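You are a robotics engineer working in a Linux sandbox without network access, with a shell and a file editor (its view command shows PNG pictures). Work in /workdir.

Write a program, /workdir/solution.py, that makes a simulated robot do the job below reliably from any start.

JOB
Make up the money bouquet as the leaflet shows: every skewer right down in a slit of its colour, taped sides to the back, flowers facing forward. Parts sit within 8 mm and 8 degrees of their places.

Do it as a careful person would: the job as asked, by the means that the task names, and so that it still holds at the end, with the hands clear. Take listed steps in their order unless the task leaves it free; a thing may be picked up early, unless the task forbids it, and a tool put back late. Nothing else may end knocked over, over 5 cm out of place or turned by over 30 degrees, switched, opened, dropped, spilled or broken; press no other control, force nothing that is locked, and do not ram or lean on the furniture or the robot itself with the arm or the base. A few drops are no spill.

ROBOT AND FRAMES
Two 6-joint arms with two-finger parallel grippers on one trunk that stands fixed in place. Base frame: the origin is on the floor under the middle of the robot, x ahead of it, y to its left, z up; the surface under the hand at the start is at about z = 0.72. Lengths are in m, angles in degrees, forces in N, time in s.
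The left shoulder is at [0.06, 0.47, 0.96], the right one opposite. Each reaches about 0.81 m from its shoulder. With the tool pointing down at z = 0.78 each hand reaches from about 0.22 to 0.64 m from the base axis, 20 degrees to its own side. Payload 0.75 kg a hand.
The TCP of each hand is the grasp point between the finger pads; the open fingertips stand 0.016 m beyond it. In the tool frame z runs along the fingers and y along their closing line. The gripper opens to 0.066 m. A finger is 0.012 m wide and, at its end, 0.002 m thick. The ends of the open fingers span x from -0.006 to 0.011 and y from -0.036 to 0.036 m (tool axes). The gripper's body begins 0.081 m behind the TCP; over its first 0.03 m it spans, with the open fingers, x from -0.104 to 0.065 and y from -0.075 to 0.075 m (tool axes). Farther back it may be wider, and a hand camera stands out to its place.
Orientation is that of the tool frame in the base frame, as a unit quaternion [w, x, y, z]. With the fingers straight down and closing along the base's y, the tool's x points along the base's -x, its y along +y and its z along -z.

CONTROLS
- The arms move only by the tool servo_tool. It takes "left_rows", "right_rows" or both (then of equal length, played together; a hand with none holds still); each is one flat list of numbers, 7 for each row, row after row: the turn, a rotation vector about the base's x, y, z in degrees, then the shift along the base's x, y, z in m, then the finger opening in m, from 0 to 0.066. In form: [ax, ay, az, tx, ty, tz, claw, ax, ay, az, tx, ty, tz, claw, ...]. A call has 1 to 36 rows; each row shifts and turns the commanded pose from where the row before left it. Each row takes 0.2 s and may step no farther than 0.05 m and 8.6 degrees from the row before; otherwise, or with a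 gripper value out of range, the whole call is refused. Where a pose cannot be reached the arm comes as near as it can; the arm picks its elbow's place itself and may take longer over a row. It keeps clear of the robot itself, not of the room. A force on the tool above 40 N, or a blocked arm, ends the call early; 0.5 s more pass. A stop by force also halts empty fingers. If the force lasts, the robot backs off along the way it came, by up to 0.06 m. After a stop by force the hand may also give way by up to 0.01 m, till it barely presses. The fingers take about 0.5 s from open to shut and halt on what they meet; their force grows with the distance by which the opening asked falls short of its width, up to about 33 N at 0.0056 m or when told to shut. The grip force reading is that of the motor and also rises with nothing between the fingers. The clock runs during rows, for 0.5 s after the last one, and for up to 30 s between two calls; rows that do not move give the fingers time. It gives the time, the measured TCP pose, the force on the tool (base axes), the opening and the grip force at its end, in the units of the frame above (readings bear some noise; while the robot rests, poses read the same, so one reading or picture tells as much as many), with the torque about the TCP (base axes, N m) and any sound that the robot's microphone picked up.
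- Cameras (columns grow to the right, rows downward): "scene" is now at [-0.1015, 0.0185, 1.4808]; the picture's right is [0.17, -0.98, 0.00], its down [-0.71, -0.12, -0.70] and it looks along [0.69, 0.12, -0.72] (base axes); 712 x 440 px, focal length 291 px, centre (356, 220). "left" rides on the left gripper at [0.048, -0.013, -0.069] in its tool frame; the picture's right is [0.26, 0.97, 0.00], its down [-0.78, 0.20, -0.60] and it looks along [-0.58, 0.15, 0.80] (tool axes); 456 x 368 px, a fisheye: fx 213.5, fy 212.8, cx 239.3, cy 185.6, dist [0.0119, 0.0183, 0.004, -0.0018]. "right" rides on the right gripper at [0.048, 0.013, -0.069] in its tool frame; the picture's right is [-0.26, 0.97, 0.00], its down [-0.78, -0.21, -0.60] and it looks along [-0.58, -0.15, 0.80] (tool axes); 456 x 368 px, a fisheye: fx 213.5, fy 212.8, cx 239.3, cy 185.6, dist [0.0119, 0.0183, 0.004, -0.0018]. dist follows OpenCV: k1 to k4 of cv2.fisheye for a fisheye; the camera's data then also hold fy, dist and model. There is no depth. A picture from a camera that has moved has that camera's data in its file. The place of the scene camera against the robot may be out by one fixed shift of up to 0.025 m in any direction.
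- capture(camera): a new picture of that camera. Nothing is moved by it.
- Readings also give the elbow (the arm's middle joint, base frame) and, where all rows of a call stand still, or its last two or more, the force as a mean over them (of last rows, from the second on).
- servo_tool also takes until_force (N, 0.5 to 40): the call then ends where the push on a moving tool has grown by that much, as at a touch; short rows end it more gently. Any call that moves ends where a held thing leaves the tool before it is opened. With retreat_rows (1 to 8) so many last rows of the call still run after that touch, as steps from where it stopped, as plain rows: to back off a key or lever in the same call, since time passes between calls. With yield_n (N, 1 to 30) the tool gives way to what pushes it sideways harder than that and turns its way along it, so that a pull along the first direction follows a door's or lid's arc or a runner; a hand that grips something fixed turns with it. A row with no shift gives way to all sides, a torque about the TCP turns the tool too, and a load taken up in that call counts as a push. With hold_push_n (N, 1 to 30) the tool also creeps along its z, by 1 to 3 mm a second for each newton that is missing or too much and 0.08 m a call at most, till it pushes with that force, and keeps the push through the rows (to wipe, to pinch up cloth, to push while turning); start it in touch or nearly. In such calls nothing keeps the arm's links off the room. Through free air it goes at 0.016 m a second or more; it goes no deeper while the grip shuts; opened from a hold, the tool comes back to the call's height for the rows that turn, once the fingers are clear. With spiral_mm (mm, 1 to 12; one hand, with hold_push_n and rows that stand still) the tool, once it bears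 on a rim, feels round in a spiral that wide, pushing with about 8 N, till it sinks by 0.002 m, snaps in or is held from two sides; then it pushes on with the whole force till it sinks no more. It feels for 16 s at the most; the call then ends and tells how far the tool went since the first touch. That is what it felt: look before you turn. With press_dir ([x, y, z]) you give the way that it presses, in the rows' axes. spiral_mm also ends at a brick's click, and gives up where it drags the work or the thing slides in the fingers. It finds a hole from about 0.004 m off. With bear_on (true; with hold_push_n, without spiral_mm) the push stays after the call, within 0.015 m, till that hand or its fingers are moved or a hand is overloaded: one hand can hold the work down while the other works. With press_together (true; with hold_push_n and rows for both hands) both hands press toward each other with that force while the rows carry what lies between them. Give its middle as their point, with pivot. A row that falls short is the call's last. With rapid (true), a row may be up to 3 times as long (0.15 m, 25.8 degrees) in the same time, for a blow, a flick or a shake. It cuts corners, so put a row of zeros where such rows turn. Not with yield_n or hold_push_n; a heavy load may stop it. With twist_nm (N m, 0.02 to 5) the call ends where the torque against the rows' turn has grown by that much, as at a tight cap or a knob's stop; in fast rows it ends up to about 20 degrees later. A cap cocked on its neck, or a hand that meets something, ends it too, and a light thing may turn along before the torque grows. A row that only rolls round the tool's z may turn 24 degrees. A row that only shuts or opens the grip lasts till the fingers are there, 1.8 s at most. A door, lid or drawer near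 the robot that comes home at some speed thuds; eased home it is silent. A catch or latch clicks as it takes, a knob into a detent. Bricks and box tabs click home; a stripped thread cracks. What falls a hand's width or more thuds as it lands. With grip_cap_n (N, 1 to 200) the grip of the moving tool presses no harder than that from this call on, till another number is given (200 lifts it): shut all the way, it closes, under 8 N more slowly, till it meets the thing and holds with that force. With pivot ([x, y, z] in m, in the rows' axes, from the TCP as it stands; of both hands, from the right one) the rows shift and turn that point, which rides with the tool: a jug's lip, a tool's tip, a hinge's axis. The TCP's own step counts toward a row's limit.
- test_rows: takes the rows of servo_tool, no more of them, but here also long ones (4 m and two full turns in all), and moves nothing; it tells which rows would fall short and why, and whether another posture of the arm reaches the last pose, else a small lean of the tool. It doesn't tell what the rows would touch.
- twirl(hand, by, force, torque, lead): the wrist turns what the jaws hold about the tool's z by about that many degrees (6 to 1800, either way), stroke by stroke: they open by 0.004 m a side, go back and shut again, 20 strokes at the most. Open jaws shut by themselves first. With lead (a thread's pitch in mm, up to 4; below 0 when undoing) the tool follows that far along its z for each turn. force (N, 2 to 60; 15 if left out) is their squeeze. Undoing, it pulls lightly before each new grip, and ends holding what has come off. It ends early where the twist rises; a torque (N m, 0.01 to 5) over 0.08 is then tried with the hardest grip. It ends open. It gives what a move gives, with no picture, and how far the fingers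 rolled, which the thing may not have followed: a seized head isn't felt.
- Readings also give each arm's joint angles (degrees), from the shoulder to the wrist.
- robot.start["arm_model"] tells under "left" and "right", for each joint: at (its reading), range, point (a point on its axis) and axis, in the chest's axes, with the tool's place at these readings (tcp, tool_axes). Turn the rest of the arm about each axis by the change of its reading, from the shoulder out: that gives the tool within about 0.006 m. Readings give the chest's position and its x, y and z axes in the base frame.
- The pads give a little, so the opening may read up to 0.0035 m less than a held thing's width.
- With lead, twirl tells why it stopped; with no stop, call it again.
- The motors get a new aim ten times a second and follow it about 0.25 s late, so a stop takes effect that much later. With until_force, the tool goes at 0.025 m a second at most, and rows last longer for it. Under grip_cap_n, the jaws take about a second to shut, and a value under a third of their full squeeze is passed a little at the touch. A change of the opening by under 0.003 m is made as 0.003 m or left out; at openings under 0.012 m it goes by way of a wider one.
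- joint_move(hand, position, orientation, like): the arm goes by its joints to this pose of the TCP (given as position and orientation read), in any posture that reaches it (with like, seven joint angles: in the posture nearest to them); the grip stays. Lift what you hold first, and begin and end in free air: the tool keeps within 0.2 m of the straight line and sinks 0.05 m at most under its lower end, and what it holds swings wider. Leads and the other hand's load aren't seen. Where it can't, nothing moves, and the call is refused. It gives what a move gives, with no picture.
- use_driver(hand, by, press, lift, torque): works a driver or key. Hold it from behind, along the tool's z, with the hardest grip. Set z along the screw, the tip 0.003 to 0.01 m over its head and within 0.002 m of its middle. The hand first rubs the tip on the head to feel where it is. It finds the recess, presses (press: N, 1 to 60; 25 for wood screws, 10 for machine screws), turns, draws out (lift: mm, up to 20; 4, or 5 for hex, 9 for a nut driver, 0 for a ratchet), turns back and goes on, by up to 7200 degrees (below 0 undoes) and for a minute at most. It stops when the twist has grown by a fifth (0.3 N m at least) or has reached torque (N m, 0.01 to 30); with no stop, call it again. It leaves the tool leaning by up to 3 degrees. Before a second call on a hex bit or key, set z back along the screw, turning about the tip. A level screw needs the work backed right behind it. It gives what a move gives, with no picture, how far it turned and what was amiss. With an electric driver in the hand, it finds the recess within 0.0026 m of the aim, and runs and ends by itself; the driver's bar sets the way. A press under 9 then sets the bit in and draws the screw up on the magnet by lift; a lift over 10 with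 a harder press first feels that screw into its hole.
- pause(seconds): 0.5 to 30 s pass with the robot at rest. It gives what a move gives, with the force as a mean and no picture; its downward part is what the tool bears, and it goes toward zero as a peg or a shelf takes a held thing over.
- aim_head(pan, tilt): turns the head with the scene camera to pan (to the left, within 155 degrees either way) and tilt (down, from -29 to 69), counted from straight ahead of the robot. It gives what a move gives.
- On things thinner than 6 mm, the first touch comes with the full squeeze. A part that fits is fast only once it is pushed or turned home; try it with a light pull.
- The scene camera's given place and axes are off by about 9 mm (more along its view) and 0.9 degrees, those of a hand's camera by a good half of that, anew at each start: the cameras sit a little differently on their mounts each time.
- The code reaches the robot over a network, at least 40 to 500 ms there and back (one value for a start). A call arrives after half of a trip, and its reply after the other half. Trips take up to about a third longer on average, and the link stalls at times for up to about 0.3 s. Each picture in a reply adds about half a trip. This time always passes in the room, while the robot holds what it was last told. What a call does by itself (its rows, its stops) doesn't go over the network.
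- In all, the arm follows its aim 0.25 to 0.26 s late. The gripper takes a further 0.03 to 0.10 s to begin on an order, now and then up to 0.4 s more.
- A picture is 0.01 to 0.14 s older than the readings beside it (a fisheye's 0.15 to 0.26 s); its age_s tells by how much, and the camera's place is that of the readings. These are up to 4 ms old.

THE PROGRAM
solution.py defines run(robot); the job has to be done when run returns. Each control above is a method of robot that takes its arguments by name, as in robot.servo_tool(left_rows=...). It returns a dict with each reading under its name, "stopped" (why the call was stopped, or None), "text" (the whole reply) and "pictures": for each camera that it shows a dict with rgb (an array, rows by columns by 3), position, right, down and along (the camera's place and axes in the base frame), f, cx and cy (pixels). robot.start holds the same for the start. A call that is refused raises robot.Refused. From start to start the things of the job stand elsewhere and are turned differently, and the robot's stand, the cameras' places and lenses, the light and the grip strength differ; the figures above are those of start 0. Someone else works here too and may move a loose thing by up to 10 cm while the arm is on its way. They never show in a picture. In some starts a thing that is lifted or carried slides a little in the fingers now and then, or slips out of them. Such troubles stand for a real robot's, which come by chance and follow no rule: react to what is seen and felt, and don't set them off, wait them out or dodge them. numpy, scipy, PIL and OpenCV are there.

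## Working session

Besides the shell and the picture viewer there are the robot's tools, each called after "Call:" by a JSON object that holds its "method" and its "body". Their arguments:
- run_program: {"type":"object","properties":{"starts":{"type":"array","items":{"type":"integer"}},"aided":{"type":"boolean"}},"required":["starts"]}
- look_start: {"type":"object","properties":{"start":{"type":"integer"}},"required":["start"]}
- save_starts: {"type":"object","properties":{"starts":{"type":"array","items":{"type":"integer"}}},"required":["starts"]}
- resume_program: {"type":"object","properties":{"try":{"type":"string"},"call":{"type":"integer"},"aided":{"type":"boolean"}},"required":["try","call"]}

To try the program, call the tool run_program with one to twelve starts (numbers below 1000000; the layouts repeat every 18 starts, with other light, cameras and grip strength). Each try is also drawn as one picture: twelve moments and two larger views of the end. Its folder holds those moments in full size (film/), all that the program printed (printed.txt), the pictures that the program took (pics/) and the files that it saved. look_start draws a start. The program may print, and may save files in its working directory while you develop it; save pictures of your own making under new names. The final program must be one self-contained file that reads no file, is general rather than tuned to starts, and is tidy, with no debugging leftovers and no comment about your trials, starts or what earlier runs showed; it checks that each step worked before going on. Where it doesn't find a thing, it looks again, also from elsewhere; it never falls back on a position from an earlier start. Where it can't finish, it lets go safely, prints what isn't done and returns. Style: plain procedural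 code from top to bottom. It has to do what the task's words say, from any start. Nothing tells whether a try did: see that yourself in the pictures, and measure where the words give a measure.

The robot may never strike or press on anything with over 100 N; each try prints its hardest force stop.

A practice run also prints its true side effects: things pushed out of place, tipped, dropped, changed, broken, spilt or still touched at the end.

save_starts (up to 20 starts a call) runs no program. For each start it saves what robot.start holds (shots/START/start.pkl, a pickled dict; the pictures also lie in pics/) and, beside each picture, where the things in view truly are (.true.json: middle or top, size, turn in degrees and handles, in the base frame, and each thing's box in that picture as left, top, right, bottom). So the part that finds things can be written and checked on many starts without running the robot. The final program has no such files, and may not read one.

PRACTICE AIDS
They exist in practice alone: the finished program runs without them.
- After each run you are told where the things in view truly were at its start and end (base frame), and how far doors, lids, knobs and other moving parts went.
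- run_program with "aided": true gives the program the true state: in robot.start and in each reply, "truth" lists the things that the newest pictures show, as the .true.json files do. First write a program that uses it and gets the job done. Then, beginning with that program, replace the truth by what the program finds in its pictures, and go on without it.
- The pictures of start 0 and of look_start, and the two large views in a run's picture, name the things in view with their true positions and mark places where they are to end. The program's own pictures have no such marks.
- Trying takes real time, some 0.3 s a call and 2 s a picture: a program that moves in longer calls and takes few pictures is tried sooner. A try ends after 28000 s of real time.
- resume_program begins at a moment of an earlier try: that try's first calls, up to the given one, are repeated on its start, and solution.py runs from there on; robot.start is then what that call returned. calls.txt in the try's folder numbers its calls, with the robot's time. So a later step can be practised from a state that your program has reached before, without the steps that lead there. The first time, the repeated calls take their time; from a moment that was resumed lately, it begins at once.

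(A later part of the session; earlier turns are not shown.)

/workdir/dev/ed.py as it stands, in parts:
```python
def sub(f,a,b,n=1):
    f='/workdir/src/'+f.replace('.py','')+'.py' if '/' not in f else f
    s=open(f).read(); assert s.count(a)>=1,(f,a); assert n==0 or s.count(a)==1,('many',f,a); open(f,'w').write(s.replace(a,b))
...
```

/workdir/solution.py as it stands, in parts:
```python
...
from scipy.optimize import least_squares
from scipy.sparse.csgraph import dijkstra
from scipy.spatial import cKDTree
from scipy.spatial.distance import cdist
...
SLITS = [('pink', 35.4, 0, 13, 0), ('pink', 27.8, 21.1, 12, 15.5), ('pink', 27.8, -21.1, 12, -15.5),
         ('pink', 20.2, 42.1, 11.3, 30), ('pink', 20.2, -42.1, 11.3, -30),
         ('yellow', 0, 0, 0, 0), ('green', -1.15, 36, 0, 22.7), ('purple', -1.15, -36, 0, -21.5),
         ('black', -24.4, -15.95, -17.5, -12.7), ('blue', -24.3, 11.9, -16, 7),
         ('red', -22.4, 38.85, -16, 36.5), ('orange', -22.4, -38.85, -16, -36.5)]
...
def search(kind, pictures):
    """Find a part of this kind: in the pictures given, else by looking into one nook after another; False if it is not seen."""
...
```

```bash
cd /workdir && grep -n "read_pose\|on_level\|tool_pose\|dijkstra" dev/dbg.py dev/lib.py dev/y*.py | cut -c1-100; cat src/c_plate.py src/d_room.py
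```

```text
# ---------------------------------------------------------------- the marked plate

# The plate's frame has its origin in the yellow slit, x to the back and y to the left.
# Each slit, in the leaflet's order: colour, x and y in mm, lean to the back and lean to the left in degrees.
SLITS = [('pink', 35.4, 0, 13, 0), ('pink', 27.8, 21.1, 12, 15.5), ('pink', 27.8, -21.1, 12, -15.5),
         ('pink', 20.2, 42.1, 11.3, 30), ('pink', 20.2, -42.1, 11.3, -30),
         ('yellow', 0, 0, 0, 0), ('green', -1.15, 36, 0, 22.7), ('purple', -1.15, -36, 0, -21.5),
         ('black', -24.4, -15.95, -17.5, -12.7), ('blue', -24.3, 11.9, -16, 7),
         ('red', -22.4, 38.85, -16, 36.5), ('orange', -22.4, -38.85, -16, -36.5)]
PAINT = {'pink': (224, 106, 160), 'green': (59, 134, 71), 'yellow': (222, 199, 48), 'purple': (139, 79, 185),
         'red': (212, 54, 52), 'blue': (77, 139, 215), 'black': (59, 56, 59), 'orange': (236, 147, 57),
         'white': (220, 220, 220), 'wrap': (140, 180, 195)}
MARK_HALF = np.array([0.0055, 0.0085])
PLATE_HEIGHT = 0.80


def mark_edges():
    """Points on the straight edges of the marks, with outward normals and the colour step across them."""
    points, normals, steps = [], [], []
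    for colour, x, y, back, left in SLITS:
        side = np.sign(left) if abs(left) > 8 else 0
        spots = [(sx * MARK_HALF[0], v, sx, 0) for sx in (-1, 1) for v in np.linspace(-0.0055, 0.0055, 5)
                 if side * v < 1e-4 and not (sx < 0 and colour == 'blue' and v > 0.001)]
        spots += [(u, sy * MARK_HALF[1], 0, sy) for sy in (-1, 1) for u in (-0.0025, 0, 0.0025) if side * sy <= 0]
        for u, v, nx, ny in spots:
            points.append((x / 1000 + u, y / 1000 + v, 0))
            normals.append((nx, ny, 0))
            steps.append(np.log((np.array(PAINT[colour]) + 15) / 235))
    return np.array(points), np.array(normals, float), np.array(steps)


EDGE_POINTS, EDGE_NORMALS, EDGE_STEPS = mark_edges()


def level_grid(half_x, half_y, cell):
    """Points of a level plane, laid out as a map with the back at the top."""
    x, y = np.meshgrid(np.arange(half_x, -half_x - 1e-9, -cell), np.arange(half_y, -half_y - 1e-9, -cell), indexing='ij')
    return np.stack([x, y, 0 * x], -1)


def plate_drawing(cell):
    G = level_grid(0.046, 0.062, cell)
    image = np.empty(G.shape, np.float32)
    image[:] = PAINT['wrap']
    image[((G[..., 0] - 0.004) / 0.042) ** 4 + (G[..., 1] / 0.056) ** 4 < 1] = PAINT['white']
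    for colour, x, y, _, left in SLITS:
        d = G[..., :2] - (x / 1000, y / 1000)
        image[np.all(abs(d) < MARK_HALF, -1)] = PAINT[colour]
        image[np.all(abs(d - (0, left * 1.3e-4)) < (0.003, 0.005 + abs(left) * 6e-5), -1)] = 55
    return image


def colour_contrast(image):
    return np.dstack([image[..., 0] - image[..., 1], image[..., 1] - image[..., 2], 0.5 * image.mean(2)])


def match_plate(pic, plate, reach, cell=0.001, scales=(0.84, 0.92, 1, 1.09, 1.18), yaws=range(-12, 13, 4)):
    """Search the picture for the plate within reach of a guess; gives the match's quality and the plate's frame."""
    drawing = colour_contrast(cv2.GaussianBlur(plate_drawing(cell), (0, 0), 1.2))
    G, eye, best = level_grid(0.046 + reach, 0.062 + reach, cell), pic['camera'][:3, 3], (-1, plate)
    for scale, yaw in product(scales, yaws):
        guess = frame(plate[:3, :3] @ spin(2, yaw), eye + (plate[:3, 3] - eye) * scale)
        view = colour_contrast(sample(pic['image'], project(pic, apply(guess, G))))
        _, quality, _, (col, row) = cv2.minMaxLoc(cv2.matchTemplate(view, drawing, cv2.TM_CCOEFF_NORMED))
        if quality > best[0]:
            best = quality, guess @ frame(p=(reach - row * cell, reach - col * cell, 0))
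    return best


def find_edges(pic, camera, reach):
    """Look across each mark edge, up to reach pixels; gives edge pixels, their normals and which were found."""
    at = project(pic, EDGE_POINTS, camera)
    along = unit(project(pic, EDGE_POINTS + 0.001 * np.cross(UP, EDGE_NORMALS), camera) - at)
    across = along[:, ::-1] * (1, -1)
    across *= np.sign(((project(pic, EDGE_POINTS + 0.001 * EDGE_NORMALS, camera) - at) * across).sum(1))[:, None]
    s = np.arange(-reach - 2, reach + 2.1, 0.5)
    profile = sample(pic['image'], at[:, None] + s[:, None] * across[:, None])
    step = np.log((profile[:, :-8] + 15) / (profile[:, 8:] + 15))
    score = (step * unit(EDGE_STEPS)[:, None]).sum(2)
    alike = score / (norm(step) + 1e-6)
    outside = profile[:, 8:] / (profile[:, 8:].mean(2, keepdims=True) + 1)
    white = np.median(outside[:, -1], 0)
    score = np.where((alike > 0.93) & (norm(outside - white) < 0.2), score / norm(EDGE_STEPS)[:, None], 0)
    best, index = (score * (1 - 0.3 * (s[4:-4] / reach) ** 2)).argmax(1), np.arange(len(at))
    window = best[:, None] + np.arange(9)
    rise = np.maximum(np.diff((profile[index[:, None], window] * -EDGE_STEPS[:, None]).sum(2), axis=1), 0) ** 2
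    offset = (rise * (s[window[:, 1:]] - 0.25)).sum(1) / (rise.sum(1) + 1e-9)
    return at + offset[:, None] * across, across, (score[index, best] > 0.4) & (score[index, best] < 1.8)


def fit_plate(pic, camera, doubt, reaches):
    """Refine the camera's pose in the plate's frame on the marks' edges.

    doubt is the guess's spread in radians and metres. Gives the pose, what the picture alone tells
    about it (an information matrix) and the number of edges that agree.
    """
    prior, x, bloom = np.diag(np.repeat(1 / np.array(doubt) ** 2, 3)), np.zeros(6), 0
    for reach in reaches:
        pixels, across, found = find_edges(pic, camera @ nudge(x), reach)
        for _ in range(4):
            miss = [((project(pic, EDGE_POINTS, camera @ nudge(x + d)) - pixels) * across).sum(1)
                    for d in np.vstack([np.zeros(6), 1e-5 * np.eye(6)])]
            J, miss = (np.array(miss[1:]) - miss[0]).T / 1e-5, miss[0]
            spread = 0.15 * reach + 0.05
            weight = found / (1 + ((miss - bloom) / spread) ** 2) / spread ** 2
            # In glare all the marks look smaller by the same amount.
            share = weight / (weight.sum() + 8)
            bloom = share @ miss
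            J, miss = J - share @ J, miss - bloom
            information = J.T @ (J * weight[:, None])
            x -= np.linalg.solve(information + prior, J.T @ (miss * weight) + prior @ x)
    return camera @ nudge(x), information, int((found & (abs(miss) < 0.5)).sum())


def tool_pose(hand, motors):
    return forward(hand, motors + W['offset'][hand])


def camera_in_tool(hand):
    return W['mount'][hand] @ nudge(W['mount_error'][hand])


def note_view(hand, motors, camera, information):
    """Keep a measured camera pose (in the plate's frame) for the calibration."""
    spread = np.linalg.inv(information + 1e-3 * np.eye(6)) * 2 + np.diag(np.repeat([0.004, 0.0003], 3) ** 2)
    W['views'].append((hand, motors, camera, np.linalg.cholesky(np.linalg.inv(spread)).T))


def calibrate():
    """Fit each arm's joint offsets and camera mount, and the plate's place, to all views of the plate."""
    def unpack(x):
        for i, hand in enumerate(HANDS):
            W['offset'][hand], W['mount_error'][hand] = x[12 * i:12 * i + 6], x[12 * i + 6:12 * i + 12]
        W['plate'] = frame(turn(2, x[27]), x[24:27])

    def misfit(x):
        unpack(x)
        parts = [(x - expected) / spread]
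        for hand, (motors, seen, weights) in views.items():
            R, tcp = links(hand, motors + W['offset'][hand])[:2]
            tools = np.tile(np.eye(4), (len(R), 1, 1))
            tools[:, :3, :3], tools[:, :3, 3] = R, tcp
            D = seen @ inverse(W['plate']) @ tools @ camera_in_tool(hand)
            parts.append(np.einsum('nij,nj->ni', weights, np.c_[rotvec(D[:, :3, :3]), D[:, :3, 3]]).ravel())
        return np.concatenate(parts)

    views = {}
    for hand in HANDS:
        own = [(motors, inverse(camera), weights) for h, motors, camera, weights in W['views'] if h == hand]
        if own:
            views[hand] = [np.array(column) for column in zip(*own)]
    plate = W['plate']
    start = np.r_[np.concatenate([np.r_[W['offset'][h], W['mount_error'][h]] for h in HANDS]),
                  plate[:3, 3], np.arctan2(plate[1, 0], plate[0, 0])]
    expected = np.r_[np.zeros(24), plate[:2, 3], PLATE_HEIGHT, start[27]]
    spread = np.r_[np.tile(np.repeat([0.04, 0.006, 0.0035], [6, 3, 3]), 2), 0.05, 0.05, 0.01, 0.1]
    fit = least_squares(misfit, start, x_scale=0.01, loss='soft_l1', f_scale=2, max_nfev=15)
    unpack(fit.x)
    return fit


# ---------------------------------------------------------------- what stands in the way

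# A part's frame has its origin at the skewer's point, z up the skewer and x towards the taped side.
# Each kind: its slit's colour, then length, start of the body, the body's width and its thickness.
KINDS = {'note': ('pink', 0.246, 0.094, 0.065, 0.004), 'wafers': ('yellow', 0.189, 0.09, 0.05, 0.015),
         'crackers': ('green', 0.167, 0.09, 0.05, 0.015), 'sweet': ('purple', 0.185, 0.09, 0.036, 0.015),
         'owl': ('black', 0.145, 0.06, 0.031, 0.004), 'greeting': ('blue', 0.132, 0.074, 0.058, 0.004),
         'red daisy': ('red', 0.12, 0.08, 0.04, 0.016), 'orange daisy': ('orange', 0.12, 0.08, 0.04, 0.016)}
PACKETS = ('wafers', 'crackers', 'sweet')
STICK_HALF = np.array([0.0012, 0.003])
SLIT_DEPTH, RACK_DEPTH = 0.033, 0.029
TABLE_DROP, RACK_DROP = 0.078, 0.044
DECK_CORNER = np.array([0.17, 1, 0.83])
WRAP_RIM = np.array([(160, 0, 204), (152, 41, 194), (143, 83, 179), (138, 138, 174), (129, 168, 168), (105, 182, 137),
                     (81, 196, 107), (66, 208, 92), (50, 192, 79), (22, 167, 56), (0, 161, 50), (-19, 147, 46),
                     (-34, 125, 37), (-47, 82, 20), (-57, 50, 16), (-59, 0, 12)]) / 1000


def wrap_points():
    """The wrap's paper, which runs from the plate's edge out to its rim."""
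    rim = np.array([np.interp(np.linspace(0, 15, 91), range(16), column) for column in WRAP_RIM.T]).T
    way = unit(rim * (1, 0.75, 0))
    edge = way / (((way[:, :1] / 0.042) ** 4 + (way[:, 1:2] / 0.057) ** 4) ** 0.25) + (0.004, 0, 0)
    half = np.concatenate([np.linspace(a, b, int(norm(b - a) / 0.005) + 2) for a, b in zip(edge, rim)])
    return np.vstack([half, half * (1, -1, 1)])


WRAP = cKDTree(wrap_points())


def box(T, low, high):
    return T @ frame(p=np.add(low, high) / 2), np.subtract(high, low) / 2


def part_boxes(kind, T):
    _, length, body, width, thickness = KINDS[kind]
    return [box(T, (*-STICK_HALF, 0), (*STICK_HALF, body)),
            box(T, (STICK_HALF[0] - thickness, -width / 2, body), (STICK_HALF[0], width / 2, length))]


def part_balls(kind, T):
    """Balls (x, y, z, radius) that fill a part."""
    _, length, body, width, thickness = KINDS[kind]
    r = thickness / 2 + 0.002
    balls = [(0, 0, z, 0.003) for z in np.arange(0.003, body, 0.014)]
    balls += [(STICK_HALF[0] - thickness / 2, y, z, r) for y in np.linspace(r - width / 2, width / 2 - r, int(width / 0.02) + 2)
              for z in np.linspace(body + r, length - r, int((length - body) / 0.02) + 2)]
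    return np.c_[apply(T, np.array(balls)[:, :3]), np.array(balls)[:, 3]]


def hand_balls(hand, claw):
    """Balls that fill the gripper, in the tool's frame."""
    balls = []
    for z, low, high, r in ((15, -3, 10, 2.2), (8, -5.5, 11.5, 3.4), (0, -8, 13, 4.8), (-10, -12.5, 16, 7),
                            (-21, -17, 19, 9), (-33, -23, 23, 12), (-49, -29, 32, 16), (-68, -24, 24, 16)):
        balls += [(x, side * (claw * 500 + r), z, r) for side in (-1, 1)
                  for x in np.linspace(low + r, high - r, 3 if z > -30 else 2)]
    balls += [(x, y, -88, 15) for x in (-9, 9) for y in np.linspace(-63, 63, 6)]
    balls += [(54, -13 * SIDE[hand], -80, 16), (34, -13 * SIDE[hand], -86, 11), (-55, 0, -122, 15), (0, 0, -122, 37),
              (0, 0, -158, 37)] + [(x, y, -117, 20) for x in (-84, -103) for y in (-6, 6)]
    return np.array(balls) / 1000


def arm_balls(hand, q, claw, load=None):
    """Centres and radii of the balls that fill an arm, and what it holds, at each of some postures."""
    R, tcp, wrist, elbow, crook = links(hand, np.atleast_2d(q))
    balls = hand_balls(hand, claw) if load is None else np.vstack([hand_balls(hand, claw), load])
    arm = [wrist + (elbow - wrist) * t for t in np.linspace(0, 1, 7)]
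    arm += [crook + (shoulder(hand) - crook) * t for t in (0, 0.2, 0.4)]
    centres = np.concatenate([np.stack(arm, 1), balls[:, :3] @ R.transpose(0, 2, 1) + tcp[:, None]], 1)
    return centres, np.r_[0.045, np.full(5, 0.042), np.full(4, 0.05), balls[:, 3]]


def add_part(kind, pose, sunk):
    W['parts'].append({'kind': kind, 'pose': pose, 'sunk': sunk, 'hand': None, 'slit': None, 'tried': []})
    W['shadows'].pop(kind, None)
    W.pop('routes', None)


def forget(part):
    """Give up a part's place. Where it stood stays an obstacle till it is found again."""
    W['last_seen'][part['kind']] = apply(pose_of(part), (0, 0, 0.09))
    if part['sunk']:
        W['shadows'][part['kind']] = part_boxes(part['kind'], part['pose'])
    W['parts'] = [other for other in W['parts'] if other is not part]


def lose(part):
    """Note that a part has left the fingers: it stays in the slit or rack that it stood in, or else it has fallen."""
    hand = part['hand']
    if not part['sunk']:
        forget(part)
    part['hand'] = None
    let_go(hand, part['grasp']['claw'], 0.03 * bool(part['sunk']))
    raise Trouble('it has slipped out of the fingers')


def held(hand):
    return next((part for part in W['parts'] if part['hand'] == hand), None)


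def pose_of(part):
    return tool(part['hand']) @ part['hold'] if part['hand'] else part['pose']


def load_of(hand):
    part = held(hand)
    return part and part_balls(part['kind'], part['hold'])


def furniture():
    """Boxes for the robot's deck and posts, the table, the foot in its cradle, and all that is behind and beside."""
    plate, base = W['plate'], np.eye(4)
    boxes = [box(base, (-1, -1, 0), DECK_CORNER), box(base, (-0.3, -0.15, 0), (0.03, 0.15, 1.7)),
             box(plate, (-1, -2, -1), (1, 2, -TABLE_DROP)), box(plate, (-0.04, -0.06, -0.1), (0.048, 0.06, 0)),
             box(plate, (-0.07, -0.094, -0.1), (0.07, 0.094, -0.02)), box(plate, (0.19, -0.24, -0.1), (1, 2, 0.2)),
             box(plate, (0.23, -0.24, 0), (1, 2, 0.42))]
    boxes += [box(frame(p=shoulder(hand)), (-0.06, -0.06, -0.2), (0.06, 0.06, 0)) for hand in HANDS]
    return boxes + W['racks'] + W['unexplored']


def surroundings(hand=None, without=None, extra=()):
    """The obstacles: the furniture, the parts but for one and, for a hand, the other arm with what it holds.

    Unless a part is left out, the other arm also keeps the place where it is about to go.
    """
    boxes = sum(W['shadows'].values(), furniture()) + list(extra)
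    for part in W['parts']:
        if part is not without and (not part['hand'] or hand and part['hand'] != hand):
            boxes += part_boxes(part['kind'], pose_of(part))
    if not hand:
        return obstacles(boxes, None, True)
    other = OTHER[hand]
    postures = [joints(other)] + W['bound_for'][other] * (without is None)
    centres, radii = arm_balls(other, postures, W['reply'][other + '_opening'])
    return obstacles(boxes, (centres.reshape(-1, 3), np.tile(radii, len(postures))), True)


def obstacles(boxes, arm=None, wrap=False):
    frames = np.array([inverse(T)[:3] for T, _ in boxes]).transpose(1, 0, 2).reshape(-1, 4)
    return np.float32(frames.T), np.float32([half for _, half in boxes]).T.ravel(), arm, wrap


def distance(points, scene):
    """How far points are from the nearest obstacle (at least as far as 0.1 m is told as 0.1 m)."""
    frames, halves, arm, wrap = scene
    flat = np.float32(points).reshape(-1, 3)
    outside = np.maximum(abs(flat @ frames[:3] + frames[3]) - halves, 0) ** 2
    d = np.minimum(np.sqrt(outside.reshape(len(flat), 3, -1).sum(1).min(1)), 0.1)
    if wrap:
        d = np.minimum(d, WRAP.query(apply(inverse(W['plate']), flat), distance_upper_bound=0.075)[0])
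    if arm is not None:
        d = np.minimum(d, (cdist(flat, arm[0]) - arm[1]).min(1))
    return d.reshape(np.shape(points)[:-1])


def clearance(hand, q, scene, claw, load=None):
    """How far an arm is from the obstacles at each of some postures."""
    centres, radii = arm_balls(hand, q, claw, load)
    # The robot keeps clear of its deck by its own readings, which lack the joints' offsets.
    read, sizes = arm_balls(hand, q - W['offset'][hand], claw)
    deck = (norm(np.maximum(read - DECK_CORNER, 0)) - sizes).min(1) - 0.013
    return np.minimum((distance(centres, scene) - radii).min(1), 3 * deck)


def hand_clearance(hand, poses, scene, claw):
    balls = hand_balls(hand, claw)
    return (distance(np.array([apply(T, balls[:, :3]) for T in poses]), scene) - balls[:, 3]).min()


# ---------------------------------------------------------------- finding a way

JOINT_REACH = np.array([0.55, 0.55, 0.45, 0.18, 0.25, 0.12])


def overhang(hand, q, load):
    """How far a load strays, at each of some postures, from low over the table, where it could be found if it fell."""
    if load is None:
        return np.zeros(len(q))
    R, tcp = links(hand, q)[:2]
    x, y, z = apply(inverse(W['plate']), tcp + R @ load[:, :3].mean(0)).T
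    return np.maximum.reduce([-0.16 - x, x - 0.12, abs(y) - 0.3, z - 0.28, 0 * x])


def find_path(hand, goal, margin, slope):
    """Postures that lead to the goal, gaining a margin from all obstacles at this slope; None if no way is found."""
    start, scene, claw, load = joints(hand), surroundings(hand), W['reply'][hand + '_opening'], load_of(hand)
    at_ends = clearance(hand, [start, goal], scene, claw, load)
    leeway = overhang(hand, [start, goal], load).max() + 0.01 / slope - 0.01

    def free(q):
        room = np.minimum(*[c + slope * np.maximum(norm((q - end) * JOINT_REACH) - 0.01, 0) - 0.002
                            for c, end in zip(at_ends, (start, goal))])
        return (clearance(hand, q, scene, claw, load) > np.minimum(room, margin)) & (overhang(hand, q, load) < leeway)

    def reach(a, b):
        q = np.linspace(a, b, int(norm((b - a) * JOINT_REACH) / 0.012) + 3)
        for begin in range(1, len(q), 8):
            good = free(q[begin:begin + 8])
            if not good.all():
                return q[max(begin + good.argmin() - 2, 0)]
        return b

    def grow(tree, aim):
        way = tree[norm((np.array([way[-1] for way in tree]) - aim) * JOINT_REACH).argmin()]
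        end = reach(way[-1], aim)
        new = [way + [q] for q in [*np.linspace(way[-1], end, 4)[1:3], end] if q is aim or in_range(hand, q)]
        tree += new
        return new[-1] if new else way

    # A tree of ways grows from either end, first up and back, then at random, till they have met a few times.
    aims, trees, paths = [(0, goal)], ([[start]], [[goal]]), []
    for side, q in enumerate((start, goal)):
        T = forward(hand, q)
        for step in (0.15 * UP, -0.06 * T[:3, 2], (-0.06, 0, 0.03), (-0.1, 0, 0.12), 0.1 * (UP - T[:3, 2])):
            aims.append((side, posture(hand, shifted(T, step), np.sign(q[4]))))
    spread = np.outer(RANDOM.uniform(0.12, 0.6, 4000), (1, 1, 1, 1.5, 1.5, 1.5))
    extra = RANDOM.normal(start + (goal - start) * RANDOM.random((4000, 1)), spread)
    extra = extra[in_range(hand, extra) & (links(hand, extra)[1][:, 0] > 0.15) & (overhang(hand, extra, load) < leeway)][:400]
    aims += [(count % 2, q) for count, q in enumerate(extra)]
    for side, aim in aims:
        if aim is not None and len(paths) < 3:
            way = grow(trees[side], aim)
            if way[-1] is goal:
                return [start, goal]
            back = grow(trees[1 - side], way[-1])
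            if back[-1] is way[-1]:
                paths.append((way + back[-2::-1])[::1 - 2 * side])
    if not paths:
        return None
    path = min(paths, key=lambda path: norm(np.diff(path, axis=0) * JOINT_REACH).sum())
    for _ in range(2):
        stops, path = [q for a, b in zip(path, path[1:]) for q in ((a + b) / 2, b) if q is b or in_range(hand, q)], [start]
        while stops:
            last = next((k for k in range(len(stops) - 1, 0, -1) if reach(path[-1], stops[k]) is stops[k]), 0)
            path, stops = path + [stops[last]], stops[last + 1:]
    return path


def run_path(hand, path):
    """Follow a path by rows, but go by the joints where the wrist is nearly straight."""
    stops = []
    for a, b in zip(path, path[1:]):
        bend_a, bend_b = a[4] - W['offset'][hand][4], b[4] - W['offset'][hand][4]
        if bend_a * bend_b < 0 or abs(bend_a) < 0.7 * LEAST_BEND:
            enter, leave = (np.array([-1, 1]) * np.sign(bend_b) * LEAST_BEND - bend_a) / (bend_b - bend_a)
            if not follow(hand, stops + [a + (b - a) * max(enter, 0)], learn=0):
                return False
            for share in np.linspace(max(enter, 0), leave, int(abs(b - a).max() * (leave - max(enter, 0)) / 0.45) + 2)[1:]:
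                if not by_joints(hand, a + (b - a) * share):
                    return False
            stops = []
        stops += [b, b]
    return follow(hand, stops[:-1])


def edge_clear(hand):
    """Edge away, in small steps, from whatever is close to the arm or its load."""
    path, scene, claw, load = [joints(hand)], surroundings(hand), W['reply'][hand + '_opening'], load_of(hand)
    while len(path) < 16 and clearance(hand, path[-1], scene, claw, load)[0] < 0.02:
        options = path[-1] + np.vstack([np.zeros(6), unit(RANDOM.normal(size=(150, 6))) * 0.008 / JOINT_REACH])
        centres, radii = arm_balls(hand, options, claw, load)
        crowding = np.exp((radii - distance(centres, scene)) / 0.006).sum(1)
        path.append(options[(crowding + 1000 * ~in_range(hand, options, 0.07)).argmin()])
    if path[1:]:
        follow(hand, path[1:], 0.012, learn=0)


def step_aside(hand):
    """Go to some nearby posture with more room, from which another way may be found."""
    edge_clear(hand)
    start, scene, claw, load = joints(hand), surroundings(hand), W['reply'][hand + '_opening'], load_of(hand)
    options = start + RANDOM.normal(size=(300, 6)) * (0.2, 0.2, 0.2, 0.6, 0.4, 0.6)
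    options = options[in_range(hand, options) & (options[:, 4] * start[4] > 0) & (links(hand, options)[1][:, 0] > 0.22)]
    for q in options[np.argsort(-np.minimum(clearance(hand, options, scene, claw, load), 0.06))][:4] if len(options) else ():
        path = find_path(hand, q, 0.02, 0.15)
        if path:
            run_path(hand, path)
            return


def travel(hand, goal):
    """Take the arm to a posture round the obstacles."""
    margins = ((0.032, 0.35), (0.025, 0.2), (0.018, 0.2), (0.015, 0.15), (0.012, 0.1))[0 if held(hand) else 1:]
    for attempt in range(3):
        for margin, slope in margins[attempt:]:
            path = find_path(hand, goal, margin, slope)
            if path:
                if run_path(hand, path) and abs(joints(hand) - goal).max() < 0.1:
                    return
                break
        step_aside(hand)
    raise Trouble('no free way for the %s arm' % hand)
```

```bash
cd /workdir && cat dev/ed.py && python3 - <<'E'
import re
def rm(f,name):
    p='/workdir/src/%s.py'%f; s=open(p).read()
    m=re.search(r'^def %s\(.*?\n\n\n'%name,s,re.S|re.M); assert m
    open(p,'w').write(s[:m.start()]+s[m.end():])
rm('a_head','read_pose'); rm('a_head','on_level'); rm('c_plate','tool_pose')
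exec(open('/workdir/dev/ed.py').read())
sub('a_head','from scipy.sparse.csgraph import dijkstra\n','')
sub('c_plate','for colour, x, y, back, left in SLITS:\n        side','for colour, x, y, _, left in SLITS:\n        side')
E
cat src/*.py > solution.py && python3 -c "import solution" && mkdir -p bak/041 && cp -r src bak/041/ && cat dev/keep.sh; df -h /workdir | tail -1
```

```text
def sub(f,a,b,n=1):
    f='/workdir/src/'+f.replace('.py','')+'.py' if '/' not in f else f
    s=open(f).read(); assert s.count(a)>=1,(f,a); assert n==0 or s.count(a)==1,('many',f,a); open(f,'w').write(s.replace(a,b))
def cut(f,a,b,new):
    f='/workdir/src/'+f.replace('.py','')+'.py' if '/' not in f else f
    s=open(f).read(); i=s.index(a); j=s.index(b,i) if b else len(s); open(f,'w').write(s[:i]+new+s[j:])
#!/bin/bash
cd /workdir; for r in runs/$1*; do n=$(basename $r); mkdir -p keep/$n; cp -n $r/pics/*.png $r/pics/*.json keep/$n/ 2>/dev/null; done; du -sh keep
/dev/vda        252G  7.4G   74G  10% /
```

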